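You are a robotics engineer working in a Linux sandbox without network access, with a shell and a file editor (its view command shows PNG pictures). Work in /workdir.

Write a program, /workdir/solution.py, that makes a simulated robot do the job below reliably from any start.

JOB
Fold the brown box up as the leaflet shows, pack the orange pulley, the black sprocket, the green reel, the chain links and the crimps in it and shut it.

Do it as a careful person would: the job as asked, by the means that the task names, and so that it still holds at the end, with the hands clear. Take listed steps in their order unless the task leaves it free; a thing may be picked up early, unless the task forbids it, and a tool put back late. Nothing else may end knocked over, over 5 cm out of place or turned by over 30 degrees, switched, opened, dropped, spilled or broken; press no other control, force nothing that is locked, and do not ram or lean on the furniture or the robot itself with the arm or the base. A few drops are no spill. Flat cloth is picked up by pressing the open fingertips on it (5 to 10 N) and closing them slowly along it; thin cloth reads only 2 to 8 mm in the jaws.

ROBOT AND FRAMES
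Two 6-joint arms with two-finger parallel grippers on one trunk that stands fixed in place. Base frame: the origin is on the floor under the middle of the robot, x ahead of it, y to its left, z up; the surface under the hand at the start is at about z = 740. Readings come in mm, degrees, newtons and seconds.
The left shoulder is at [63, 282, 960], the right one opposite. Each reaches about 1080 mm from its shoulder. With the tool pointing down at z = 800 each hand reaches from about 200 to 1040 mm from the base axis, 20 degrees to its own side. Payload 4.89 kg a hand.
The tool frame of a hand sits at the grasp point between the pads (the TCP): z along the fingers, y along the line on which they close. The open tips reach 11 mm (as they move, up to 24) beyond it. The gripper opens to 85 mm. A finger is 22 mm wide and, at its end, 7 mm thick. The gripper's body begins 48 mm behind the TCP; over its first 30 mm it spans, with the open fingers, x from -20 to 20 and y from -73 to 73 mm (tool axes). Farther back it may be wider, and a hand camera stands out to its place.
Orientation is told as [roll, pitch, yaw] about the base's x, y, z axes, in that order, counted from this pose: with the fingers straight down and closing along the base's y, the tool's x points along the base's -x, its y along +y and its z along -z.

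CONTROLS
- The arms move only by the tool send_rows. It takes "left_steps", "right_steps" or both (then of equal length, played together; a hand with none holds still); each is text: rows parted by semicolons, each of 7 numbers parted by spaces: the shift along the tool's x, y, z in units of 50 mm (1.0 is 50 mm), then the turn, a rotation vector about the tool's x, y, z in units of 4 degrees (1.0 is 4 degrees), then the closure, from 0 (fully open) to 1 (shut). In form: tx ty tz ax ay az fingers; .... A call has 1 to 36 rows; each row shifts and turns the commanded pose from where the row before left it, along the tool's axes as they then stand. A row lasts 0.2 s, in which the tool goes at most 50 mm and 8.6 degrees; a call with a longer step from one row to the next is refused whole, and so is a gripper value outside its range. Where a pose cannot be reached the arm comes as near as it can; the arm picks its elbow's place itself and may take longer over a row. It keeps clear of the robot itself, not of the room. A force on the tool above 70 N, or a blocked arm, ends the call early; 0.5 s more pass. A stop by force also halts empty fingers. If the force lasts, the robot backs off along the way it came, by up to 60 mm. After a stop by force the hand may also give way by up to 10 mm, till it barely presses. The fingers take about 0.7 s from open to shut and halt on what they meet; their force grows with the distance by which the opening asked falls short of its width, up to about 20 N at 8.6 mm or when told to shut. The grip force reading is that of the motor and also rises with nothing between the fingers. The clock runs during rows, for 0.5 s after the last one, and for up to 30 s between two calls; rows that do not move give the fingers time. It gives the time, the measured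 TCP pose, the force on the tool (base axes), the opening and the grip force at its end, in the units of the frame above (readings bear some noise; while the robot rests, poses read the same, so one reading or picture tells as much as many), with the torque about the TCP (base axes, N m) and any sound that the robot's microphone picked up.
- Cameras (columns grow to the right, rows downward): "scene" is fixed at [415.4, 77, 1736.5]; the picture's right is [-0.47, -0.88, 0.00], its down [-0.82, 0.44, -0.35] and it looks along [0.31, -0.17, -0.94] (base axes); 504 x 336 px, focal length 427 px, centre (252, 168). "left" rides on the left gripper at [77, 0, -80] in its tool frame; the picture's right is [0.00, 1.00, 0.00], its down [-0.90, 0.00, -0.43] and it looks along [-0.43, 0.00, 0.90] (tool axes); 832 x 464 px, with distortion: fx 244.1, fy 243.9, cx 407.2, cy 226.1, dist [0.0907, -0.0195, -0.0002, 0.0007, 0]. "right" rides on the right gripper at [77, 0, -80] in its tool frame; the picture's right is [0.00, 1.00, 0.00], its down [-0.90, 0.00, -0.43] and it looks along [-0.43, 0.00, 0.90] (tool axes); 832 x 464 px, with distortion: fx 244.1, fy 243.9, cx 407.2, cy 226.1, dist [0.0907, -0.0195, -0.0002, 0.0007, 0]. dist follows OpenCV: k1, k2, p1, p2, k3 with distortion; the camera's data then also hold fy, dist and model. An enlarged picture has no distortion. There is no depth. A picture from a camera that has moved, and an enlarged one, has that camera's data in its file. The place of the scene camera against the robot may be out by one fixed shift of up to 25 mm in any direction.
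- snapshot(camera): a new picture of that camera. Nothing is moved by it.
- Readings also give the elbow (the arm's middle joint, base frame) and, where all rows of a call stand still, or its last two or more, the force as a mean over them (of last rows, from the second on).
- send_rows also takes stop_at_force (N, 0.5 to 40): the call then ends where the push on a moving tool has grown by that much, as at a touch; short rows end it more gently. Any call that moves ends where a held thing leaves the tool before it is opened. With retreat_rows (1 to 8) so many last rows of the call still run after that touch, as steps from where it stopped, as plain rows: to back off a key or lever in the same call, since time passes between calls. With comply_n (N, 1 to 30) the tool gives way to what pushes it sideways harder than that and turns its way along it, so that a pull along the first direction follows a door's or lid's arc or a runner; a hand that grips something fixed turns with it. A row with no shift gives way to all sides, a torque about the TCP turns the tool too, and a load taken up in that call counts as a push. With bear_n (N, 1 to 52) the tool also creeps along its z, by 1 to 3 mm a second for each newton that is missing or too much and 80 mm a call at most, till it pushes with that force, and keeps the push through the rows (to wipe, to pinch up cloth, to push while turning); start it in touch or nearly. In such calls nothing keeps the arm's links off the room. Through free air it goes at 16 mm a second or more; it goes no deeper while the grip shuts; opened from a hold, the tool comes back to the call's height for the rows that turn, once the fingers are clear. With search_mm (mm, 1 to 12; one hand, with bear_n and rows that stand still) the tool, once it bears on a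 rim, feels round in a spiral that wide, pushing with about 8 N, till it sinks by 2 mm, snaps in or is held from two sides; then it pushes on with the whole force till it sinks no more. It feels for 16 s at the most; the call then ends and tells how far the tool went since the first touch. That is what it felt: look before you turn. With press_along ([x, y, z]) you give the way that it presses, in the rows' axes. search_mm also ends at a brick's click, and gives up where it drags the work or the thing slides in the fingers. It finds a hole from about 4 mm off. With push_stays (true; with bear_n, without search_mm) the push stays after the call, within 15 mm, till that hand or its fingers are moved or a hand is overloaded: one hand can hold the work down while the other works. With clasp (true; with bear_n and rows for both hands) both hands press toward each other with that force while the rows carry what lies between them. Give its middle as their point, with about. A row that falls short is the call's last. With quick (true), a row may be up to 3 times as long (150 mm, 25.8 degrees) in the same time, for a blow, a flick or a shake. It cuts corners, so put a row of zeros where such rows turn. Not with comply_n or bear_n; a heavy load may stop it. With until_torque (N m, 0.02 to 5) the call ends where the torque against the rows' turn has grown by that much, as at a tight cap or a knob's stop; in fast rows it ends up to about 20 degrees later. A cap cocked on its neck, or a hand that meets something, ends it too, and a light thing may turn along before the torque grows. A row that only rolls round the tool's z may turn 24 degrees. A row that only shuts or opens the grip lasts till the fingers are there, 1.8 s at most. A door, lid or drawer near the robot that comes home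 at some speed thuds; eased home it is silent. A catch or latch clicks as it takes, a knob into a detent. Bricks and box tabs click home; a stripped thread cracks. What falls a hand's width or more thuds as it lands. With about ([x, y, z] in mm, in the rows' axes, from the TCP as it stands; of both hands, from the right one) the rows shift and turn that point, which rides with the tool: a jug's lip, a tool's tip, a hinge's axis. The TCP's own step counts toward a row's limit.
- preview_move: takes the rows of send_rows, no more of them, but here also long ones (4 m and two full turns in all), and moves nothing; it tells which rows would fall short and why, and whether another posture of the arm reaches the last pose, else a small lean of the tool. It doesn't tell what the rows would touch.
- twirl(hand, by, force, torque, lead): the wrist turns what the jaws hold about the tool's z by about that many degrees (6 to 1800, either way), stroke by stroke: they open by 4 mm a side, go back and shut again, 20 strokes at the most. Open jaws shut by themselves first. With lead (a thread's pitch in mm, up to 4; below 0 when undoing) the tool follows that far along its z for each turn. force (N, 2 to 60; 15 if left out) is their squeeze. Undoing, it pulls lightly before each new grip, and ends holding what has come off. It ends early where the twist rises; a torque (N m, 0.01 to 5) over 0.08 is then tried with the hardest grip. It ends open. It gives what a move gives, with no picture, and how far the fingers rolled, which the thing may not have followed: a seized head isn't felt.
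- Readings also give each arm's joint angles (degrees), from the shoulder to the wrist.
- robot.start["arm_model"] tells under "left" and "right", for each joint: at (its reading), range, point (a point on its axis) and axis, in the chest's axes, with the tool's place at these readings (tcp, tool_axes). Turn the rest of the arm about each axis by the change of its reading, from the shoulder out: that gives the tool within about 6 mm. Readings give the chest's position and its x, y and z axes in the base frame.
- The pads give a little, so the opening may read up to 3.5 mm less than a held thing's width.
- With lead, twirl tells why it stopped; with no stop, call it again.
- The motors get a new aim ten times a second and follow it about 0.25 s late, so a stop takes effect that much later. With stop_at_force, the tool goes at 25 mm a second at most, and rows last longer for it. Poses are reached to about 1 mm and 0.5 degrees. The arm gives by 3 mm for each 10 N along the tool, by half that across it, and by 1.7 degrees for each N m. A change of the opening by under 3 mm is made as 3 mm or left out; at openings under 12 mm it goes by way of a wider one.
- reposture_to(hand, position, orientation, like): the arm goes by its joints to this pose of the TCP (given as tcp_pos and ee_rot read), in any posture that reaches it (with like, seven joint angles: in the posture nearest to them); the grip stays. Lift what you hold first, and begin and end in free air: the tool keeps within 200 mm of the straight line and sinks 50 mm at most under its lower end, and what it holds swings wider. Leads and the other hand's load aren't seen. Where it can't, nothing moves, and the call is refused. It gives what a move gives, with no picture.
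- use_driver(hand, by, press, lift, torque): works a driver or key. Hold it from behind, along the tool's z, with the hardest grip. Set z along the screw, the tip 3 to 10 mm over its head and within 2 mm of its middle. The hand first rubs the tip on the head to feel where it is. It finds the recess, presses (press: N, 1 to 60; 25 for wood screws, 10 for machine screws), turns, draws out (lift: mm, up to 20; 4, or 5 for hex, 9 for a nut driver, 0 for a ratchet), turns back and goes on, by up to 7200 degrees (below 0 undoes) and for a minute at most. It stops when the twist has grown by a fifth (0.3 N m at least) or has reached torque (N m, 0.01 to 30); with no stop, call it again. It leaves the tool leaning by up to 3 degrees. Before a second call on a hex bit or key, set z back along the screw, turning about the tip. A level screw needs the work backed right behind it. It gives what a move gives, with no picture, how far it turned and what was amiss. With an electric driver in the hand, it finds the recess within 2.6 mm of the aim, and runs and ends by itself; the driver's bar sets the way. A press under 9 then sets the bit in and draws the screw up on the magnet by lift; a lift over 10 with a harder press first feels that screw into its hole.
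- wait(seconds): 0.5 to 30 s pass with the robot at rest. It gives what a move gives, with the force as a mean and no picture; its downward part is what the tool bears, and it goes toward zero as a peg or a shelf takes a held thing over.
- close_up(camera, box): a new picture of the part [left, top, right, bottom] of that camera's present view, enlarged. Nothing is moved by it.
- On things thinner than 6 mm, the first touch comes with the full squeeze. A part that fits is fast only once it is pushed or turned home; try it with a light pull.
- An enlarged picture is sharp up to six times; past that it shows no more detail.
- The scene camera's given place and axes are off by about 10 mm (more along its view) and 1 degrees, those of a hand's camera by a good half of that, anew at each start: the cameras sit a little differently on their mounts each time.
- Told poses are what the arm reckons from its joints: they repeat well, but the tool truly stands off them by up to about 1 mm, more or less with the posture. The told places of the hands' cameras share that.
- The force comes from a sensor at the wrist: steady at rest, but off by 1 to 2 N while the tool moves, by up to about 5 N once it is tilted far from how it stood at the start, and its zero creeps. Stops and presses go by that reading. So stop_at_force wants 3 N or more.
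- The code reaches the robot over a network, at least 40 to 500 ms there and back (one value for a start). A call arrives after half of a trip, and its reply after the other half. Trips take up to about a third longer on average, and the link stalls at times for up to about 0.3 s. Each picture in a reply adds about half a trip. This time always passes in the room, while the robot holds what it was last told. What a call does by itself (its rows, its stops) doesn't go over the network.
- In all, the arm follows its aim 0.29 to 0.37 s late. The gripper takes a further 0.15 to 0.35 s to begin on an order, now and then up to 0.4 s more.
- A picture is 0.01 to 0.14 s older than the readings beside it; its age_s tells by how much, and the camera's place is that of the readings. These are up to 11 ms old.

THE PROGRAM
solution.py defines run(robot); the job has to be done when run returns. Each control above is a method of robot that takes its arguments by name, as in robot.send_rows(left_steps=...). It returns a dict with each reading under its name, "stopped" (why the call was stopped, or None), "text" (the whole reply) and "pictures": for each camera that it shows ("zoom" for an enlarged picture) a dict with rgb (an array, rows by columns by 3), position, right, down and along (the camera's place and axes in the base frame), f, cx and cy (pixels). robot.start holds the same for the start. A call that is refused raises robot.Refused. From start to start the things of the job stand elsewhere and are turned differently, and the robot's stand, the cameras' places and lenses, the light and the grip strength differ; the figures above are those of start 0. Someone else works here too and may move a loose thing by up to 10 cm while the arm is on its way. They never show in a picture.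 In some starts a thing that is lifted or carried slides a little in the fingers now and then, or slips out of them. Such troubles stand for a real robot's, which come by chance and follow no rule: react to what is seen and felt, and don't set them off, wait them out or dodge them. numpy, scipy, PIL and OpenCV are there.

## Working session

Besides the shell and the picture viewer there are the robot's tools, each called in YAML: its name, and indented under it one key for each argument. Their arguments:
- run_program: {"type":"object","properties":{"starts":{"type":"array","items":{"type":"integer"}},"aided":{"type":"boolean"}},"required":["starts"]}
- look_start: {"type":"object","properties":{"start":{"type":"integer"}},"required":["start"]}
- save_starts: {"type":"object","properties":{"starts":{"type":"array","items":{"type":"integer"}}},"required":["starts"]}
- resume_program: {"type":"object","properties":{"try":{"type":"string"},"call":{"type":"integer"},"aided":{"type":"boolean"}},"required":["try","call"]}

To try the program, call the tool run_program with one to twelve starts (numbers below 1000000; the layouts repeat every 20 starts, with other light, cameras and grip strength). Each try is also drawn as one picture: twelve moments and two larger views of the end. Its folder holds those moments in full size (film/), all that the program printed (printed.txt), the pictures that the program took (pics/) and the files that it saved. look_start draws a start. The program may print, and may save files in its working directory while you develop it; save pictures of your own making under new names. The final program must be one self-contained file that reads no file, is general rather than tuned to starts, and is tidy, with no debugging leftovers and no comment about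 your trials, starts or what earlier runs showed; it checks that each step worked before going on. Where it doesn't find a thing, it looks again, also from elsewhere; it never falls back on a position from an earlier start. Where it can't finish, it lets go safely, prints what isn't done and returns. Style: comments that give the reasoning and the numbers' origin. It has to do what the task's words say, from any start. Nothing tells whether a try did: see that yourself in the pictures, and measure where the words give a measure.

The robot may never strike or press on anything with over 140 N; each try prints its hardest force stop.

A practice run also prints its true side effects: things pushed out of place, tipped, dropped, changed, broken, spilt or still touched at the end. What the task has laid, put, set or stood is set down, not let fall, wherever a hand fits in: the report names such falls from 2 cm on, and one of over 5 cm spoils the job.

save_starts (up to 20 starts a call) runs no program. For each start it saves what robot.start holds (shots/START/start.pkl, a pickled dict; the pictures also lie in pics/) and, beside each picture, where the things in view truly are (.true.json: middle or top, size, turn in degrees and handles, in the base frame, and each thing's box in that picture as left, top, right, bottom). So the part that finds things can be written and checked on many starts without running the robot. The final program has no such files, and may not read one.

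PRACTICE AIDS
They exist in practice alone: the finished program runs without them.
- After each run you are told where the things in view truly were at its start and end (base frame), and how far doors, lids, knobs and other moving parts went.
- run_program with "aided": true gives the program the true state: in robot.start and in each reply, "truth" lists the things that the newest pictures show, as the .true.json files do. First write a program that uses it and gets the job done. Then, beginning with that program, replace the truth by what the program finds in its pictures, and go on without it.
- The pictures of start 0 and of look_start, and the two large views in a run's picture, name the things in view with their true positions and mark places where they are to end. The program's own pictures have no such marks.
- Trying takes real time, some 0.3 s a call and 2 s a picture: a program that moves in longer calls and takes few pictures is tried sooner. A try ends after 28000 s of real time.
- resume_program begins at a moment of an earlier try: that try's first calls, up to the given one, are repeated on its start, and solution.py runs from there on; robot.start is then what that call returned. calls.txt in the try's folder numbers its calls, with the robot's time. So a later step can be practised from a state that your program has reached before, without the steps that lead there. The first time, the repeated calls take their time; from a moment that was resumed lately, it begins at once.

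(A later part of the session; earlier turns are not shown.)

run_program:
  starts: [400,401,402,403,404,405,406,407,408,409]

```text
start 400: the program ran to its end; ended at 945 s after 357 calls; force stops 0; side effects: none; picture: runs/088_start400/film.png
truly, at the start (base frame, mm): brown box middle [753.0, -186.0, 741.0], turned 174.0 degrees; orange pulley middle [665.0, 170.0, 758.0], turned -90.0 degrees; brown box inside top [752.0, -187.0, 743.0], turned 174.0 degrees; black sprocket middle [705.0, 90.0, 758.0], turned -90.0 degrees; green reel middle [750.0, 170.0, 759.0], turned -90.0 degrees; chain links middle [795.0, 90.0, 759.0], turned -90.0 degrees; crimps middle [840.0, 170.0, 759.0], turned -90.0 degrees; goods board middle [750.0, 130.0, 745.0], turned -90.0 degrees; brown box right back ear middle [629.0, -278.0, 741.0], turned to 0.0 degrees (shut 90.0, open 0.0); brown box right lid wing middle [628.0, -383.0, 741.0], turned to 0.0 degrees (shut 90.0, open 0.0); duster middle [824.0, 429.0, 760.0], its own corners [[754.0, 343.0, 741.0], [852.0, 386.0, 741.0], [919.0, 548.0, 758.0], [801.0, 362.0, 798.0]], 27% lying open; brown box back wall middle [741.0, -291.0, 741.0], turned to -0.0 degrees (shut 90.0, open 0.0); brown box lid middle [731.0, -391.0, 741.0], turned to 0.0 degrees (shut 90.0, open 0.0); brown box right side middle [640.0, -173.0, 741.0], turned to 0.0 degrees (shut 90.0, open 0.0); brown box lid flap middle [720.0, -486.0, 741.0], turned to 0.0 degrees (shut 90.0, open 0.0); brown box left back ear middle [854.0, -302.0, 741.0], turned to 0.0 degrees (shut 90.0, open 0.0)
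truly, at the end (base frame, mm): brown box lid middle [635.0, -102.0, 786.0], turned to 91.8 degrees (shut 90.0, open 0.0); brown box wall top middle [635.0, -19.0, 790.0], turned to 80.6 degrees (shut 90.0, open 0.0); brown box right lid wing middle [550.0, -100.0, 768.0], turned to 87.8 degrees (shut 90.0, open 0.0); brown box right side middle [546.0, -97.0, 766.0], turned to 89.6 degrees (shut 90.0, open 0.0); brown box inner wall middle [635.0, -23.0, 767.0], turned to 98.4 degrees (shut 90.0, open 0.0); brown box lid flap middle [635.0, -26.0, 763.0], turned to 88.5 degrees (shut 90.0, open 0.0); brown box front wall middle [635.0, -16.0, 766.0], turned to 89.5 degrees (shut 90.0, open 0.0); brown box right back ear middle [573.0, -174.0, 766.0], turned to 94.4 degrees (shut 90.0, open 0.0); brown box back wall middle [635.0, -179.0, 766.0], turned to 90.6 degrees (shut 90.0, open 0.0); brown box left side middle [724.0, -98.0, 766.0], turned to 89.7 degrees (shut 90.0, open 0.0); goods board middle [750.0, 130.0, 745.0], turned -90.0 degrees; box leaflet middle [966.0, -164.0, 885.0], turned -90.0 degrees
truly, parts that move: brown box right back ear turns from 90 (shut) to 0 (open) degrees: 0 at the start, -10.1 to 172 on the way, 94.4 at the end; brown box right lid wing turns from 90 (shut) to 0 (open) degrees: 0 at the start, -2.3 to 113.3 on the way, 87.8 at the end; brown box back wall turns from 90 (shut) to 0 (open) degrees: -0 at the start, -0.1 to 90.6 on the way, 90.6 at the end; brown box lid turns from 90 (shut) to 0 (open) degrees: 0 at the start, -2.6 to 91.8 on the way, 91.8 at the end; brown box right side turns from 90 (shut) to 0 (open) degrees: 0 at the start, -0.1 to 139.4 on the way, 89.6 at the end; brown box lid flap turns from 90 (shut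) to 0 (open) degrees: 0 at the start, 0 to 141.5 on the way, 88.5 at the end; brown box left back ear turns from 90 (shut) to 0 (open) degrees: 0 at the start, -8.9 to 172 on the way, 95.4 at the end; brown box left lid wing turns from 90 (shut) to 0 (open) degrees: 0 at the start, 0 to 149.2 on the way, 88.4 at the end
The box is folded, packed and shut.

start 401: the program ran to its end; ended at 1009 s after 369 calls; force stops 0; side effects: none; picture: runs/088_start401/film.png
truly, at the start (base frame, mm): brown box middle [740.0, -181.0, 741.0], turned 167.0 degrees; orange pulley middle [665.0, 170.0, 758.0], turned -90.0 degrees; brown box inside top [740.0, -182.0, 743.0], turned 167.0 degrees; black sprocket middle [705.0, 90.0, 758.0], turned -90.0 degrees; green reel middle [750.0, 170.0, 759.0], turned -90.0 degrees; chain links middle [795.0, 90.0, 759.0], turned -90.0 degrees; crimps middle [840.0, 170.0, 759.0], turned -90.0 degrees; duster middle [824.0, 429.0, 760.0], its own corners [[754.0, 343.0, 741.0], [852.0, 386.0, 741.0], [919.0, 548.0, 758.0], [801.0, 362.0, 798.0]], 27% lying open; brown box right side middle [630.0, -155.0, 741.0], turned to 0.0 degrees (shut 90.0, open 0.0); brown box right back ear middle [606.0, -258.0, 741.0], turned to 0.0 degrees (shut 90.0, open 0.0); brown box right front ear middle [655.0, -51.0, 741.0], turned to -0.0 degrees (shut 90.0, open 0.0); brown box back wall middle [716.0, -284.0, 741.0], turned to -0.0 degrees (shut 90.0, open 0.0); brown box right lid wing middle [592.0, -361.0, 741.0], turned to 0.0 degrees (shut 90.0, open 0.0); brown box front wall middle [764.0, -78.0, 741.0], turned to -0.0 degrees (shut 90.0, open 0.0); goods board middle [750.0, 130.0, 745.0], turned -90.0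 degrees; brown box wall top middle [771.0, -51.0, 741.0], turned to -0.0 degrees (shut 90.0, open 0.0)
truly, at the end (base frame, mm): brown box lid middle [637.0, -101.0, 786.0], turned to 91.9 degrees (shut 90.0, open 0.0); brown box wall top middle [635.0, -18.0, 790.0], turned to 80.4 degrees (shut 90.0, open 0.0); brown box right lid wing middle [552.0, -101.0, 768.0], turned to 87.8 degrees (shut 90.0, open 0.0); brown box right side middle [548.0, -99.0, 766.0], turned to 89.6 degrees (shut 90.0, open 0.0); brown box inner wall middle [635.0, -22.0, 767.0], turned to 98.6 degrees (shut 90.0, open 0.0); brown box lid flap middle [635.0, -25.0, 763.0], turned to 88.5 degrees (shut 90.0, open 0.0); brown box front wall middle [635.0, -15.0, 766.0], turned to 89.5 degrees (shut 90.0, open 0.0); brown box right back ear middle [576.0, -175.0, 766.0], turned to 93.3 degrees (shut 90.0, open 0.0); brown box back wall middle [638.0, -178.0, 766.0], turned to 90.6 degrees (shut 90.0, open 0.0); brown box left side middle [726.0, -95.0, 766.0], turned to 89.6 degrees (shut 90.0, open 0.0); goods board middle [750.0, 130.0, 745.0], turned -90.0 degrees; box leaflet middle [971.0, -152.0, 885.0], turned -90.0 degrees
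truly, parts that move: brown box right side turns from 90 (shut) to 0 (open) degrees: 0 at the start, -0.4 to 139.7 on the way, 89.6 at the end; brown box right back ear turns from 90 (shut) to 0 (open) degrees: 0 at the start, -10.8 to 172 on the way, 93.3 at the end; brown box right front ear turns from 90 (shut) to 0 (open) degrees: -0 at the start, -10.8 to 165.1 on the way, 89.6 at the end; brown box back wall turns from 90 (shut) to 0 (open) degrees: -0 at the start, -0.1 to 90.6 on the way, 90.6 at the end; brown box right lid wing turns from 90 (shut) to 0 (open) degrees: 0 at the start, -3.5 to 112.1 on the way, 87.8 at the end; brown box front wall turns from 90 (shut) to 0 (open) degrees: -0 at the start, -0 to 90.7 on the way, 89.5 at the end; brown box wall top turns from 90 (shut) to 0 (open) degrees: -0 at the start, -0 to 80.5 on the way, 80.4 at the end; brown box inner wall turns from 90 (shut) to 0 (open) degrees: 0 at the start, 0 to 123 on the way, 98.6 at the end
The box is folded, packed and shut.

start 402: the program ran to its end; ended at 962 s after 386 calls; force stops 0; side effects: none; picture: runs/088_start402/film.png
truly, at the start (base frame, mm): brown box middle [828.0, -193.0, 741.0], turned -176.0 degrees; orange pulley middle [765.0, 170.0, 758.0], turned -90.0 degrees; brown box inside top [828.0, -194.0, 743.0], turned -176.0 degrees; black sprocket middle [805.0, 90.0, 758.0], turned -90.0 degrees; green reel middle [850.0, 170.0, 759.0], turned -90.0 degrees; chain links middle [895.0, 90.0, 759.0], turned -90.0 degrees; crimps middle [940.0, 170.0, 759.0], turned -90.0 degrees; brown box right side middle [715.0, -201.0, 741.0], turned to 0.0 degrees (shut 90.0, open 0.0); brown box right front ear middle [707.0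, -94.0, 741.0], turned to -0.0 degrees (shut 90.0, open 0.0); goods board middle [850.0, 130.0, 745.0], turned -90.0 degrees; brown box right back ear middle [723.0, -306.0, 741.0], turned to 0.0 degrees (shut 90.0, open 0.0); duster middle [924.0, 429.0, 760.0], its own corners [[854.0, 343.0, 741.0], [952.0, 386.0, 741.0], [1019.0, 548.0, 758.0], [901.0, 362.0, 798.0]], 27% lying open; brown box front wall middle [820.0, -87.0, 741.0], turned to -0.0 degrees (shut 90.0, open 0.0); brown box right lid wing middle [742.0, -409.0, 741.0], turned to 0.0 degrees (shut 90.0, open 0.0); brown box wall top middle [817.0, -60.0, 741.0], turned to -0.0 degrees (shut 90.0, open 0.0); brown box inner wall middle [815.0, -33.0, 741.0], turned to 0.0 degrees (shut 90.0, open 0.0)
truly, at the end (base frame, mm): brown box lid middle [736.0, -105.0, 786.0], turned to 92.0 degrees (shut 90.0, open 0.0); brown box wall top middle [733.0, -22.0, 790.0], turned to 80.9 degrees (shut 90.0, open 0.0); brown box right lid wing middle [651.0, -105.0, 768.0], turned to 87.8 degrees (shut 90.0, open 0.0); brown box right side middle [647.0, -103.0, 766.0], turned to 89.6 degrees (shut 90.0, open 0.0); brown box inner wall middle [733.0, -26.0, 767.0], turned to 98.1 degrees (shut 90.0, open 0.0); brown box lid flap middle [733.0, -29.0, 763.0], turned to 88.3 degrees (shut 90.0, open 0.0); brown box front wall middle [733.0, -18.0, 766.0], turned to 89.5 degrees (shut 90.0, open 0.0); brown box right back ear middle [676.0, -179.0, 766.0], turned to 92.9 degrees (shut 90.0, open 0.0); brown box back wall middle [738.0, -182.0, 766.0], turned to 90.4 degrees (shut 90.0, open 0.0); brown box left side middle [825.0, -97.0, 766.0], turned to 89.6 degrees (shut 90.0, open 0.0); goods board middle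 [850.0, 130.0, 745.0], turned -90.0 degrees; box leaflet middle [1075.0, -184.0, 885.0], turned -89.0 degrees
truly, parts that move: brown box right side turns from 90 (shut) to 0 (open) degrees: 0 at the start, -0.2 to 139 on the way, 89.6 at the end; brown box right front ear turns from 90 (shut) to 0 (open) degrees: -0 at the start, -9.3 to 163.8 on the way, 89.6 at the end; brown box right back ear turns from 90 (shut) to 0 (open) degrees: 0 at the start, -9.3 to 172 on the way, 92.9 at the end; brown box front wall turns from 90 (shut) to 0 (open) degrees: -0 at the start, -0 to 89.9 on the way, 89.5 at the end; brown box right lid wing turns from 90 (shut) to 0 (open) degrees: 0 at the start, 0 to 112.1 on the way, 87.8 at the end; brown box wall top turns from 90 (shut) to 0 (open) degrees: -0 at the start, -0 to 97.7 on the way, 80.9 at the end; brown box inner wall turns from 90 (shut) to 0 (open) degrees: 0 at the start, 0 to 108.7 on the way, 98.1 at the end; brown box back wall turns from 90 (shut) to 0 (open) degrees: -0 at the start, -0.1 to 90.4 on the way, 90.4 at the end
The box is folded, packed and shut.

start 403: the program ran to its end; ended at 897 s after 368 calls; force stops 0; side effects: none; picture: runs/088_start403/film.png
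truly, at the start (base frame, mm): brown box middle [745.0, -199.0, 741.0], turned -180.0 degrees; orange pulley middle [665.0, 170.0, 758.0], turned -90.0 degrees; brown box inside top [745.0, -200.0, 743.0], turned -180.0 degrees; black sprocket middle [705.0, 90.0, 758.0], turned -90.0 degrees; green reel middle [750.0, 170.0, 759.0], turned -90.0 degrees; chain links middle [795.0, 90.0, 759.0], turned -90.0 degrees; crimps middle [840.0, 170.0, 759.0], turned -90.0 degrees; brown box right side middle [632.0, -199.0, 741.0], turned to 0.0 degrees (shut 90.0, open 0.0); brown box right back ear middle [632.0, -304.0, 741.0], turned to 0.0 degrees (shut 90.0, open 0.0); brown box right front ear middle [631.0, -92.0, 741.0], turned to -0.0 degrees (shut 90.0, open 0.0); brown box right lid wing middle [643.0, -408.0, 741.0], turned to 0.0 degrees (shut 90.0, open 0.0); brown box back wall middle [745.0, -305.0, 741.0], turned to -0.0 degrees (shut 90.0, open 0.0); duster middle [824.0, 429.0, 760.0], its own corners [[754.0, 343.0, 741.0], [852.0, 386.0, 741.0], [919.0, 548.0, 758.0], [801.0, 362.0, 798.0]], 27% lying open; brown box front wall middle [745.0, -93.0, 741.0], turned to -0.0 degrees (shut 90.0, open 0.0); brown box lid middle [745.0, -405.0, 741.0], turned to 0.0 degrees (shut 90.0, open 0.0); brown box wall top middle [744.0, -66.0, 741.0], turned to -0.0 degrees (shut 90.0, open 0.0)
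truly, at the end (base frame, mm): brown box lid middle [635.0, -106.0, 786.0], turned to 91.9 degrees (shut 90.0, open 0.0); brown box wall top middle [632.0, -23.0, 790.0], turned to 80.5 degrees (shut 90.0, open 0.0); brown box right lid wing middle [549.0, -107.0, 768.0], turned to 87.8 degrees (shut 90.0, open 0.0); brown box right side middle [545.0, -105.0, 766.0], turned to 89.6 degrees (shut 90.0, open 0.0); brown box inner wall middle [632.0, -27.0, 767.0], turned to 98.5 degrees (shut 90.0, open 0.0); brown box lid flap middle [632.0, -30.0, 763.0], turned to 88.5 degrees (shut 90.0, open 0.0); brown box front wall middle [632.0, -20.0, 766.0], turned to 89.5 degrees (shut 90.0, open 0.0); brown box right back ear middle [575.0, -180.0, 766.0], turned to 93.4 degrees (shut 90.0, open 0.0); brown box back wall middle [637.0, -183.0, 766.0], turned to 90.6 degrees (shut 90.0, open 0.0); brown box left side middle [724.0, -99.0, 766.0], turned to 89.6 degrees (shut 90.0, open 0.0); goods board middle [750.0, 130.0, 745.0], turned -90.0 degrees; box leaflet middle [972.0, -122.0, 885.0], turned -88.0 degrees
truly, parts that move: brown box right side turns from 90 (shut) to 0 (open) degrees: 0 at the start, -0.4 to 138.6 on the way, 89.6 at the end; brown box right back ear turns from 90 (shut) to 0 (open) degrees: 0 at the start, -8.4 to 172 on the way, 93.4 at the end; brown box right front ear turns from 90 (shut) to 0 (open) degrees: -0 at the start, -8.4 to 165.2 on the way, 89.6 at the end; brown box right lid wing turns from 90 (shut) to 0 (open) degrees: 0 at the start, 0 to 112.4 on the way, 87.8 at the end; brown box back wall turns from 90 (shut) to 0 (open) degrees: -0 at the start, -0.1 to 90.6 on the way, 90.6 at the end; brown box front wall turns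 from 90 (shut) to 0 (open) degrees: -0 at the start, -0 to 90.6 on the way, 89.5 at the end; brown box lid turns from 90 (shut) to 0 (open) degrees: 0 at the start, -1.4 to 91.9 on the way, 91.9 at the end; brown box wall top turns from 90 (shut) to 0 (open) degrees: -0 at the start, -0 to 98.2 on the way, 80.5 at the end
The box is folded, packed and shut.

start 404: the program ran to its end; ended at 959 s after 367 calls; force stops 0; side effects: none; picture: runs/088_start404/film.png
truly, at the start (base frame, mm): brown box middle [738.0, -177.0, 741.0], turned 171.0 degrees; orange pulley middle [665.0, 170.0, 758.0], turned -90.0 degrees; brown box inside top [738.0, -179.0, 743.0], turned 171.0 degrees; black sprocket middle [705.0, 90.0, 758.0], turned -90.0 degrees; green reel middle [750.0, 170.0, 759.0], turned -90.0 degrees; chain links middle [795.0, 90.0, 759.0], turned -90.0 degrees; crimps middle [840.0, 170.0, 759.0], turned -90.0 degrees; brown box right back ear middle [610.0, -262.0, 741.0], turned to 0.0 degrees (shut 90.0, open 0.0); brown box right side middle [626.0, -159.0, 741.0], turned to 0.0 degrees (shut 90.0, open 0.0); brown box right lid wing middle [603.0, -367.0, 741.0], turned to 0.0 degrees (shut 90.0, open 0.0); brown box back wall middle [721.0, -281.0, 741.0], turned to -0.0 degrees (shut 90.0, open 0.0); brown box lid middle [705.0, -380.0, 741.0], turned to 0.0 degrees (shut 90.0, open 0.0); brown box right front ear middle [644.0, -53.0, 741.0], turned to -0.0 degrees (shut 90.0, open 0.0); goods board middle [750.0, 130.0, 745.0], turned -90.0 degrees; brown box lid flap middle [689.0, -475.0, 741.0], turned to 0.0 degrees (shut 90.0, open 0.0); brown box front wall middle [755.0, -72.0, 741.0], turned to -0.0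 degrees (shut 90.0, open 0.0)
truly, at the end (base frame, mm): brown box lid middle [635.0, -103.0, 786.0], turned to 91.9 degrees (shut 90.0, open 0.0); brown box wall top middle [637.0, -20.0, 790.0], turned to 80.6 degrees (shut 90.0, open 0.0); brown box right lid wing middle [550.0, -98.0, 768.0], turned to 87.8 degrees (shut 90.0, open 0.0); brown box right side middle [546.0, -96.0, 766.0], turned to 89.6 degrees (shut 90.0, open 0.0); brown box inner wall middle [637.0, -24.0, 767.0], turned to 98.5 degrees (shut 90.0, open 0.0); brown box lid flap middle [637.0, -27.0, 763.0], turned to 88.4 degrees (shut 90.0, open 0.0); brown box front wall middle [637.0, -17.0, 766.0], turned to 89.5 degrees (shut 90.0, open 0.0); brown box right back ear middle [571.0, -173.0, 766.0], turned to 93.9 degrees (shut 90.0, open 0.0); brown box back wall middle [633.0, -180.0, 766.0], turned to 90.5 degrees (shut 90.0, open 0.0); brown box left side middle [724.0, -101.0, 766.0], turned to 89.7 degrees (shut 90.0, open 0.0); goods board middle [750.0, 130.0, 745.0], turned -90.0 degrees; box leaflet middle [966.0, -173.0, 885.0], turned -92.0 degrees
truly, parts that move: brown box right back ear turns from 90 (shut) to 0 (open) degrees: 0 at the start, -9.2 to 172 on the way, 93.9 at the end; brown box right side turns from 90 (shut) to 0 (open) degrees: 0 at the start, -0.2 to 138.9 on the way, 89.6 at the end; brown box right lid wing turns from 90 (shut) to 0 (open) degrees: 0 at the start, -4 to 109.8 on the way, 87.8 at the end; brown box back wall turns from 90 (shut) to 0 (open) degrees: -0 at the start, -0.1 to 90.5 on the way, 90.5 at the end; brown box lid turns from 90 (shut) to 0 (open) degrees: 0 at the start, -0.7 to 91.9 on the way, 91.9 at the end; brown box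 right front ear turns from 90 (shut) to 0 (open) degrees: -0 at the start, -9.2 to 167.7 on the way, 89.6 at the end; brown box lid flap turns from 90 (shut) to 0 (open) degrees: 0 at the start, 0 to 140 on the way, 88.4 at the end; brown box front wall turns from 90 (shut) to 0 (open) degrees: -0 at the start, -0 to 90.1 on the way, 89.5 at the end
The box is folded, packed and shut.

start 405: the program ran to its end; ended at 1017 s after 348 calls; force stops 0; side effects: none; picture: runs/088_start405/film.png
truly, at the start (base frame, mm): brown box middle [719.0, -168.0, 741.0], turned 178.0 degrees; orange pulley middle [665.0, 170.0, 758.0], turned -90.0 degrees; brown box inside top [719.0, -170.0, 743.0], turned 178.0 degrees; black sprocket middle [705.0, 90.0, 758.0], turned -90.0 degrees; green reel middle [750.0, 170.0, 759.0], turned -90.0 degrees; chain links middle [795.0, 90.0, 759.0], turned -90.0 degrees; crimps middle [840.0, 170.0, 759.0], turned -90.0 degrees; brown box right back ear middle [602.0, -270.0, 741.0], turned to 0.0 degrees (shut 90.0, open 0.0); brown box back wall middle [715.0, -274.0, 741.0], turned to -0.0 degrees (shut 90.0, open 0.0); brown box right side middle [606.0, -164.0, 741.0], turned to 0.0 degrees (shut 90.0, open 0.0); brown box right lid wing middle [609.0, -374.0, 741.0], turned to 0.0 degrees (shut 90.0, open 0.0); brown box lid middle [712.0, -374.0, 741.0], turned to 0.0 degrees (shut 90.0, open 0.0); brown box left back ear middle [828.0, -277.0, 741.0], turned to 0.0 degrees (shut 90.0, open 0.0); brown box right front ear middle [610.0, -57.0, 741.0], turned to -0.0 degrees (shut 90.0, open 0.0); brown box left side middle [832.0, -172.0, 741.0], turned to 0.0 degrees (shut 90.0, open 0.0);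 brown box front wall middle [723.0, -63.0, 741.0], turned to -0.0 degrees (shut 90.0, open 0.0)
truly, at the end (base frame, mm): brown box lid middle [637.0, -105.0, 786.0], turned to 91.9 degrees (shut 90.0, open 0.0); brown box wall top middle [635.0, -22.0, 790.0], turned to 80.7 degrees (shut 90.0, open 0.0); brown box right lid wing middle [551.0, -104.0, 768.0], turned to 87.8 degrees (shut 90.0, open 0.0); brown box right side middle [547.0, -102.0, 766.0], turned to 89.6 degrees (shut 90.0, open 0.0); brown box inner wall middle [635.0, -26.0, 767.0], turned to 98.3 degrees (shut 90.0, open 0.0); brown box lid flap middle [635.0, -29.0, 763.0], turned to 88.5 degrees (shut 90.0, open 0.0); brown box front wall middle [635.0, -19.0, 766.0], turned to 89.5 degrees (shut 90.0, open 0.0); brown box right back ear middle [575.0, -178.0, 766.0], turned to 93.7 degrees (shut 90.0, open 0.0); brown box back wall middle [638.0, -182.0, 766.0], turned to 90.6 degrees (shut 90.0, open 0.0); brown box left side middle [726.0, -99.0, 766.0], turned to 89.6 degrees (shut 90.0, open 0.0); goods board middle [750.0, 130.0, 745.0], turned -90.0 degrees; box leaflet middle [971.0, -199.0, 885.0], turned -88.0 degrees
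truly, parts that move: brown box right back ear turns from 90 (shut) to 0 (open) degrees: 0 at the start, -8.5 to 172 on the way, 93.7 at the end; brown box back wall turns from 90 (shut) to 0 (open) degrees: -0 at the start, -0.1 to 90.6 on the way, 90.6 at the end; brown box right side turns from 90 (shut) to 0 (open) degrees: 0 at the start, -0.1 to 138.6 on the way, 89.6 at the end; brown box right lid wing turns from 90 (shut) to 0 (open) degrees: 0 at the start, 0 to 111.6 on the way, 87.8 at the end; brown box lid turns from 90 (shut) to 0 (open) degrees: 0 at the start, -2.4 to 91.9 on the way, 91.9 at the end; brown box left back ear turns from 90 (shut) to 0 (open) degrees: 0 at the start, -9.5 to 172 on the way, 93.5 at the end; brown box right front ear turns from 90 (shut) to 0 (open) degrees: -0 at the start, -8.6 to 164.8 on the way, 89.6 at the end; brown box left side turns from 90 (shut) to 0 (open) degrees: 0 at the start, 0 to 139.1 on the way, 89.6 at the end
The box is folded, packed and shut.

start 406: the program ran to its end; ended at 908 s after 361 calls; force stops 0; side effects: none; picture: runs/088_start406/film.png
truly, at the start (base frame, mm): brown box middle [738.0, -181.0, 741.0], turned 173.0 degrees; orange pulley middle [665.0, 170.0, 758.0], turned -90.0 degrees; brown box inside top [738.0, -182.0, 743.0], turned 173.0 degrees; black sprocket middle [705.0, 90.0, 758.0], turned -90.0 degrees; green reel middle [750.0, 170.0, 759.0], turned -90.0 degrees; chain links middle [795.0, 90.0, 759.0], turned -90.0 degrees; crimps middle [840.0, 170.0, 759.0], turned -90.0 degrees; brown box right back ear middle [614.0, -272.0, 741.0], turned to 0.0 degrees (shut 90.0, open 0.0); brown box back wall middle [726.0, -286.0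, 741.0], turned to -0.0 degrees (shut 90.0, open 0.0); brown box right lid wing middle [611.0, -376.0, 741.0], turned to 0.0 degrees (shut 90.0, open 0.0); brown box right side middle [626.0, -167.0, 741.0], turned to 0.0 degrees (shut 90.0, open 0.0); brown box lid middle [714.0, -385.0, 741.0], turned to 0.0 degrees (shut 90.0, open 0.0); brown box left back ear middle [838.0, -298.0, 741.0], turned to 0.0 degrees (shut 90.0, open 0.0); brown box lid flap middle [702.0, -481.0, 741.0], turned to 0.0 degrees (shut 90.0, open 0.0); brown box left lid wing middle [816.0, -401.0, 741.0], turned to 0.0 degrees (shut 90.0, open 0.0); brown box right front ear middle [639.0, -61.0, 741.0], turned to -0.0 degrees (shut 90.0, open 0.0)
truly, at the end (base frame, mm): brown box lid middle [635.0, -105.0, 786.0], turned to 91.9 degrees (shut 90.0, open 0.0); brown box wall top middle [635.0, -22.0, 790.0], turned to 80.6 degrees (shut 90.0, open 0.0); brown box right lid wing middle [550.0, -103.0, 768.0], turned to 87.8 degrees (shut 90.0, open 0.0); brown box right side middle [546.0, -100.0, 766.0], turned to 89.6 degrees (shut 90.0, open 0.0); brown box inner wall middle [635.0, -26.0, 767.0], turned to 98.4 degrees (shut 90.0, open 0.0); brown box lid flap middle [635.0, -29.0, 763.0], turned to 88.4 degrees (shut 90.0, open 0.0); brown box front wall middle [635.0, -19.0, 766.0], turned to 89.5 degrees (shut 90.0, open 0.0); brown box right back ear middle [573.0, -177.0, 766.0], turned to 93.0 degrees (shut 90.0, open 0.0); brown box back wall middle [635.0, -182.0, 766.0], turned to 90.6 degrees (shut 90.0, open 0.0); brown box left side middle [724.0, -100.0, 766.0], turned to 89.6 degrees (shut 90.0, open 0.0); goods board middle [750.0, 130.0, 745.0], turned -90.0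 degrees; box leaflet middle [965.0, -124.0, 885.0], turned -89.0 degrees
truly, parts that move: brown box right back ear turns from 90 (shut) to 0 (open) degrees: 0 at the start, -10.3 to 172 on the way, 93 at the end; brown box back wall turns from 90 (shut) to 0 (open) degrees: -0 at the start, -0.1 to 90.6 on the way, 90.6 at the end; brown box right lid wing turns from 90 (shut) to 0 (open) degrees: 0 at the start, -1.9 to 113.3 on the way, 87.8 at the end; brown box right side turns from 90 (shut) to 0 (open) degrees: 0 at the start, -0.4 to 139.5 on the way, 89.6 at the end; brown box lid turns from 90 (shut) to 0 (open) degrees: 0 at the start, -3.7 to 91.9 on the way, 91.9 at the end; brown box left back ear turns from 90 (shut) to 0 (open) degrees: 0 at the start, -9.2 to 172 on the way, 95 at the end; brown box lid flap turns from 90 (shut) to 0 (open) degrees: 0 at the start, 0 to 142.3 on the way, 88.4 at the end; brown box left lid wing turns from 90 (shut) to 0 (open) degrees: 0 at the start, 0 to 146 on the way, 87.8 at the end
The box is folded, packed and shut.

start 407: the program ran to its end; ended at 875 s after 355 calls; force stops 0; side effects: none; picture: runs/088_start407/film.png
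truly, at the start (base frame, mm): brown box middle [642.0, -109.0, 741.0], turned -178.0 degrees; orange pulley middle [565.0, 220.0, 758.0], turned -90.0 degrees; brown box inside top [642.0, -111.0, 743.0], turned -178.0 degrees; black sprocket middle [605.0, 140.0, 758.0], turned -90.0 degrees; green reel middle [650.0, 220.0, 759.0], turned -90.0 degrees; chain links middle [695.0, 140.0, 759.0], turned -90.0 degrees; crimps middle [740.0, 220.0, 759.0], turned -90.0 degrees; box leaflet middle [869.0, -88.0, 885.0], turned -90.0 degrees; duster middle [724.0, 479.0, 760.0], its own corners [[654.0, 393.0, 741.0], [752.0, 436.0, 741.0], [819.0, 598.0, 758.0], [701.0, 412.0, 798.0]], 27% lying open; brown box back wall middle [646.0, -215.0, 741.0], turned to -0.0 degrees (shut 90.0, open 0.0); brown box right side middle [529.0, -114.0, 741.0], turned to 0.0 degrees (shut 90.0, open 0.0); brown box right back ear middle [533.0, -219.0, 741.0], turned to 0.0 degrees (shut 90.0, open 0.0); brown box left side middle [755.0, -105.0, 741.0], turned to 0.0 degrees (shut 90.0, open 0.0); brown box left back ear middle [759.0, -210.0, 741.0], turned to 0.0 degrees (shut 90.0, open 0.0); brown box front wall middle [638.0, -3.0, 741.0], turned to -0.0 degrees (shut 90.0, open 0.0); brown box lid middle [650.0, -315.0, 741.0], turned to 0.0 degrees (shut 90.0, open 0.0)
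truly, at the end (base frame, mm): brown box lid middle [536.0, -54.0, 786.0], turned to 92.2 degrees (shut 90.0, open 0.0); brown box wall top middle [534.0, 29.0, 790.0], turned to 80.4 degrees (shut 90.0, open 0.0); brown box right lid wing middle [451.0, -54.0, 768.0], turned to 87.8 degrees (shut 90.0, open 0.0); brown box right side middle [447.0, -52.0, 766.0], turned to 89.5 degrees (shut 90.0, open 0.0); brown box inner wall middle [534.0, 26.0, 767.0], turned to 98.6 degrees (shut 90.0, open 0.0); brown box lid flap middle [534.0, 22.0, 763.0], turned to 88.1 degrees (shut 90.0, open 0.0); brown box front wall middle [534.0, 33.0, 766.0], turned to 89.5 degrees (shut 90.0, open 0.0); brown box right back ear middle [477.0, -128.0, 766.0], turned to 92.1 degrees (shut 90.0, open 0.0); brown box back wall middle [539.0, -131.0, 766.0], turned to 90.3 degrees (shut 90.0, open 0.0); brown box left side middle [625.0, -46.0, 766.0], turned to 89.5 degrees (shut 90.0, open 0.0); goods board middle [650.0, 180.0, 745.0], turned -90.0 degrees; box leaflet middle [869.0, -88.0, 885.0], turned -90.0 degrees
truly, parts that move: brown box back wall turns from 90 (shut) to 0 (open) degrees: -0 at the start, -0.1 to 90.3 on the way, 90.3 at the end; brown box right side turns from 90 (shut) to 0 (open) degrees: 0 at the start, -0.1 to 139.9 on the way, 89.5 at the end; brown box right back ear turns from 90 (shut) to 0 (open) degrees: 0 at the start, -11.2 to 172 on the way, 92.1 at the end; brown box left side turns from 90 (shut) to 0 (open) degrees: 0 at the start, 0 to 139.6 on the way, 89.5 at the end; brown box left back ear turns from 90 (shut) to 0 (open) degrees: 0 at the start, -10.7 to 172 on the way, 92.6 at the end; brown box front wall turns from 90 (shut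) to 0 (open) degrees: -0 at the start, -0 to 90.6 on the way, 89.5 at the end; brown box lid turns from 90 (shut) to 0 (open) degrees: 0 at the start, -3.6 to 92.2 on the way, 92.2 at the end; brown box right lid wing turns from 90 (shut) to 0 (open) degrees: 0 at the start, 0 to 112.8 on the way, 87.8 at the end
The box is folded, packed and shut.

start 408: the program ran to its end; ended at 901 s after 367 calls; force stops 0; side effects: none; picture: runs/088_start408/film.png
truly, at the start (base frame, mm): brown box middle [671.0, -188.0, 741.0], turned 173.0 degrees; orange pulley middle [615.0, 170.0, 758.0], turned -90.0 degrees; brown box inside top [671.0, -190.0, 743.0], turned 173.0 degrees; black sprocket middle [655.0, 90.0, 758.0], turned -90.0 degrees; green reel middle [700.0, 170.0, 759.0], turned -90.0 degrees; chain links middle [745.0, 90.0, 759.0], turned -90.0 degrees; crimps middle [790.0, 170.0, 759.0], turned -90.0 degrees; brown box right back ear middle [546.0, -279.0, 741.0], turned to 0.0 degrees (shut 90.0, open 0.0); duster middle [774.0, 429.0, 760.0], its own corners [[704.0, 343.0, 741.0], [802.0, 386.0, 741.0], [869.0, 548.0, 758.0], [751.0, 362.0, 798.0]], 27% lying open; brown box back wall middle [658.0, -293.0, 741.0], turned to -0.0 degrees (shut 90.0, open 0.0); brown box right side middle [559.0, -175.0, 741.0], turned to 0.0 degrees (shut 90.0, open 0.0); brown box right lid wing middle [544.0, -384.0, 741.0], turned to 0.0 degrees (shut 90.0, open 0.0); brown box lid middle [646.0, -393.0, 741.0], turned to 0.0 degrees (shut 90.0, open 0.0); goods board middle [700.0, 130.0, 745.0], turned -90.0 degrees; brown box right front ear middle [572.0, -68.0, 741.0], turned to -0.0 degrees (shut 90.0, open 0.0); brown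 box left back ear middle [771.0, -306.0, 741.0], turned to 0.0 degrees (shut 90.0, open 0.0)
truly, at the end (base frame, mm): brown box lid middle [584.0, -104.0, 786.0], turned to 91.9 degrees (shut 90.0, open 0.0); brown box wall top middle [584.0, -21.0, 790.0], turned to 80.5 degrees (shut 90.0, open 0.0); brown box right lid wing middle [499.0, -102.0, 768.0], turned to 87.8 degrees (shut 90.0, open 0.0); brown box right side middle [495.0, -100.0, 766.0], turned to 89.5 degrees (shut 90.0, open 0.0); brown box inner wall middle [584.0, -25.0, 767.0], turned to 98.5 degrees (shut 90.0, open 0.0); brown box lid flap middle [584.0, -28.0, 763.0], turned to 88.4 degrees (shut 90.0, open 0.0); brown box front wall middle [584.0, -18.0, 766.0], turned to 89.5 degrees (shut 90.0, open 0.0); brown box right back ear middle [522.0, -177.0, 766.0], turned to 91.7 degrees (shut 90.0, open 0.0); brown box back wall middle [584.0, -181.0, 766.0], turned to 90.5 degrees (shut 90.0, open 0.0); brown box left side middle [673.0, -100.0, 766.0], turned to 89.5 degrees (shut 90.0, open 0.0); goods board middle [700.0, 130.0, 745.0], turned -90.0 degrees; box leaflet middle [923.0, -188.0, 885.0], turned -92.0 degrees
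truly, parts that move: brown box right back ear turns from 90 (shut) to 0 (open) degrees: 0 at the start, -11 to 172 on the way, 91.7 at the end; brown box back wall turns from 90 (shut) to 0 (open) degrees: -0 at the start, -0.1 to 90.5 on the way, 90.5 at the end; brown box right side turns from 90 (shut) to 0 (open) degrees: 0 at the start, -0.4 to 139.8 on the way, 89.5 at the end; brown box right lid wing turns from 90 (shut) to 0 (open) degrees: 0 at the start, -4 to 112.6 on the way, 87.8 at the end; brown box lid turns from 90 (shut) to 0 (open) degrees: 0 at the start, -1.7 to 91.9 on the way, 91.9 at the end; brown box right front ear turns from 90 (shut) to 0 (open) degrees: -0 at the start, -11 to 164.3 on the way, 89.6 at the end; brown box left back ear turns from 90 (shut) to 0 (open) degrees: 0 at the start, -10.9 to 172 on the way, 92.4 at the end; brown box lid flap turns from 90 (shut) to 0 (open) degrees: 0 at the start, 0 to 142.6 on the way, 88.4 at the end
The box is folded, packed and shut.

start 409: the program ran to its end; ended at 893 s after 368 calls; force stops 0; side effects: none; picture: runs/088_start409/film.png
truly, at the start (base frame, mm): brown box middle [647.0, -154.0, 741.0], turned 170.0 degrees; orange pulley middle [565.0, 220.0, 758.0], turned -90.0 degrees; brown box inside top [647.0, -156.0, 743.0], turned 170.0 degrees; black sprocket middle [605.0, 140.0, 758.0], turned -90.0 degrees; green reel middle [650.0, 220.0, 759.0], turned -90.0 degrees; chain links middle [695.0, 140.0, 759.0], turned -90.0 degrees; crimps middle [740.0, 220.0, 759.0], turned -90.0 degrees; brown box right side middle [536.0, -135.0, 741.0], turned to 0.0 degrees (shut 90.0, open 0.0); brown box back wall middle [628.0, -259.0,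 741.0], turned to -0.0 degrees (shut 90.0, open 0.0); brown box front wall middle [666.0, -50.0, 741.0], turned to -0.0 degrees (shut 90.0, open 0.0); brown box right back ear middle [517.0, -238.0, 741.0], turned to 0.0 degrees (shut 90.0, open 0.0); brown box right front ear middle [555.0, -29.0, 741.0], turned to -0.0 degrees (shut 90.0, open 0.0); brown box wall top middle [671.0, -23.0, 741.0], turned to -0.0 degrees (shut 90.0, open 0.0); brown box left side middle [759.0, -174.0, 741.0], turned to 0.0 degrees (shut 90.0, open 0.0); box leaflet middle [876.0, -125.0, 885.0], turned -89.0 degrees; brown box inner wall middle [675.0, 3.0, 741.0], turned to 0.0 degrees (shut 90.0, open 0.0)
truly, at the end (base frame, mm): brown box lid middle [534.0, -51.0, 786.0], turned to 92.0 degrees (shut 90.0, open 0.0); brown box wall top middle [534.0, 32.0, 790.0], turned to 80.6 degrees (shut 90.0, open 0.0); brown box right lid wing middle [449.0, -49.0, 768.0], turned to 87.8 degrees (shut 90.0, open 0.0); brown box right side middle [445.0, -46.0, 766.0], turned to 89.5 degrees (shut 90.0, open 0.0); brown box inner wall middle [534.0, 28.0, 767.0], turned to 98.4 degrees (shut 90.0, open 0.0); brown box lid flap middle [534.0, 25.0, 763.0], turned to 88.3 degrees (shut 90.0, open 0.0); brown box front wall middle [534.0, 36.0, 766.0], turned to 89.5 degrees (shut 90.0, open 0.0); brown box right back ear middle [472.0, -124.0, 766.0], turned to 91.8 degrees (shut 90.0, open 0.0); brown box back wall middle [535.0, -128.0, 766.0], turned to 90.5 degrees (shut 90.0, open 0.0); brown box left side middle [624.0, -46.0, 766.0], turned to 89.5 degrees (shut 90.0, open 0.0); goods board middle [650.0, 180.0, 745.0], turned -90.0 degrees; box leaflet middle [876.0, -125.0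, 885.0], turned -89.0 degrees
truly, parts that move: brown box right side turns from 90 (shut) to 0 (open) degrees: 0 at the start, -0.2 to 139.3 on the way, 89.5 at the end; brown box back wall turns from 90 (shut) to 0 (open) degrees: -0 at the start, -0.1 to 90.5 on the way, 90.5 at the end; brown box front wall turns from 90 (shut) to 0 (open) degrees: -0 at the start, -0 to 90.7 on the way, 89.5 at the end; brown box right back ear turns from 90 (shut) to 0 (open) degrees: 0 at the start, -9.9 to 172 on the way, 91.8 at the end; brown box right front ear turns from 90 (shut) to 0 (open) degrees: -0 at the start, -9.9 to 162.8 on the way, 89.6 at the end; brown box wall top turns from 90 (shut) to 0 (open) degrees: -0 at the start, -0 to 80.8 on the way, 80.6 at the end; brown box left side turns from 90 (shut) to 0 (open) degrees: 0 at the start, 0 to 139.9 on the way, 89.5 at the end; brown box inner wall turns from 90 (shut) to 0 (open) degrees: 0 at the start, 0 to 122.8 on the way, 98.4 at the end
The box is folded, packed and shut.
```

```bash
cd /workdir && ls -la solution.py && md5sum solution.py && wc -l solution.py && ls runs | tail -15 && ls runs/088_start402 && for d in runs/088_*; do echo $d; cat $d/printed.txt | tail -5; done
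```

```text
-rw-r--r-- 1 agent agent 83670 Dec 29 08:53 solution.py
286502f3a74be3ebe22ccdc356386554  solution.py
1694 solution.py
087_start323
087_start324
087_start325
087_start327
087_start328
088_start400
088_start401
088_start402
088_start403
088_start404
088_start405
088_start406
088_start407
088_start408
088_start409
calls.txt
film
film.png
pics
printed.txt
solution.py
runs/088_start400
The box is folded, packed and shut.
runs/088_start401
The box is folded, packed and shut.
runs/088_start402
The box is folded, packed and shut.
runs/088_start403
The box is folded, packed and shut.
runs/088_start404
The box is folded, packed and shut.
runs/088_start405
The box is folded, packed and shut.
runs/088_start406
The box is folded, packed and shut.
runs/088_start407
The box is folded, packed and shut.
runs/088_start408
The box is folded, packed and shut.
runs/088_start409
The box is folded, packed and shut.
```

```bash
cd /workdir && for d in runs/088_*; do echo "$d $(wc -l < $d/calls.txt) $(tail -1 $d/calls.txt | cut -c1-150)"; done; head -20 runs/088_start402/calls.txt | cut -c1-250
```

```text
runs/088_start400 357 357 944.7 s send_rows
runs/088_start401 369 369 1008.8 s send_rows
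runs/088_start402 386 386 962.2 s send_rows
runs/088_start403 368 368 896.9 s send_rows
runs/088_start404 367 367 958.5 s send_rows
runs/088_start405 348 348 1016.5 s send_rows
runs/088_start406 361 361 907.5 s send_rows
runs/088_start407 355 355 874.8 s send_rows
runs/088_start408 367 367 900.5 s send_rows
runs/088_start409 368 368 893.0 s send_rows
1 1.6 s send_rows
2 3.6 s send_rows
3 3.8 s snapshot
4 8.2 s send_rows
5 8.4 s snapshot
6 12.0 s send_rows
7 12.2 s snapshot
8 15.8 s send_rows
9 16.0 s snapshot
10 19.6 s send_rows
11 19.8 s snapshot
12 23.4 s send_rows
13 27.2 s send_rows
14 27.4 s snapshot
15 30.6 s send_rows
16 30.7 s snapshot
17 33.9 s send_rows
18 34.3 s snapshot
19 37.7 s send_rows
20 37.9 s snapshot
```

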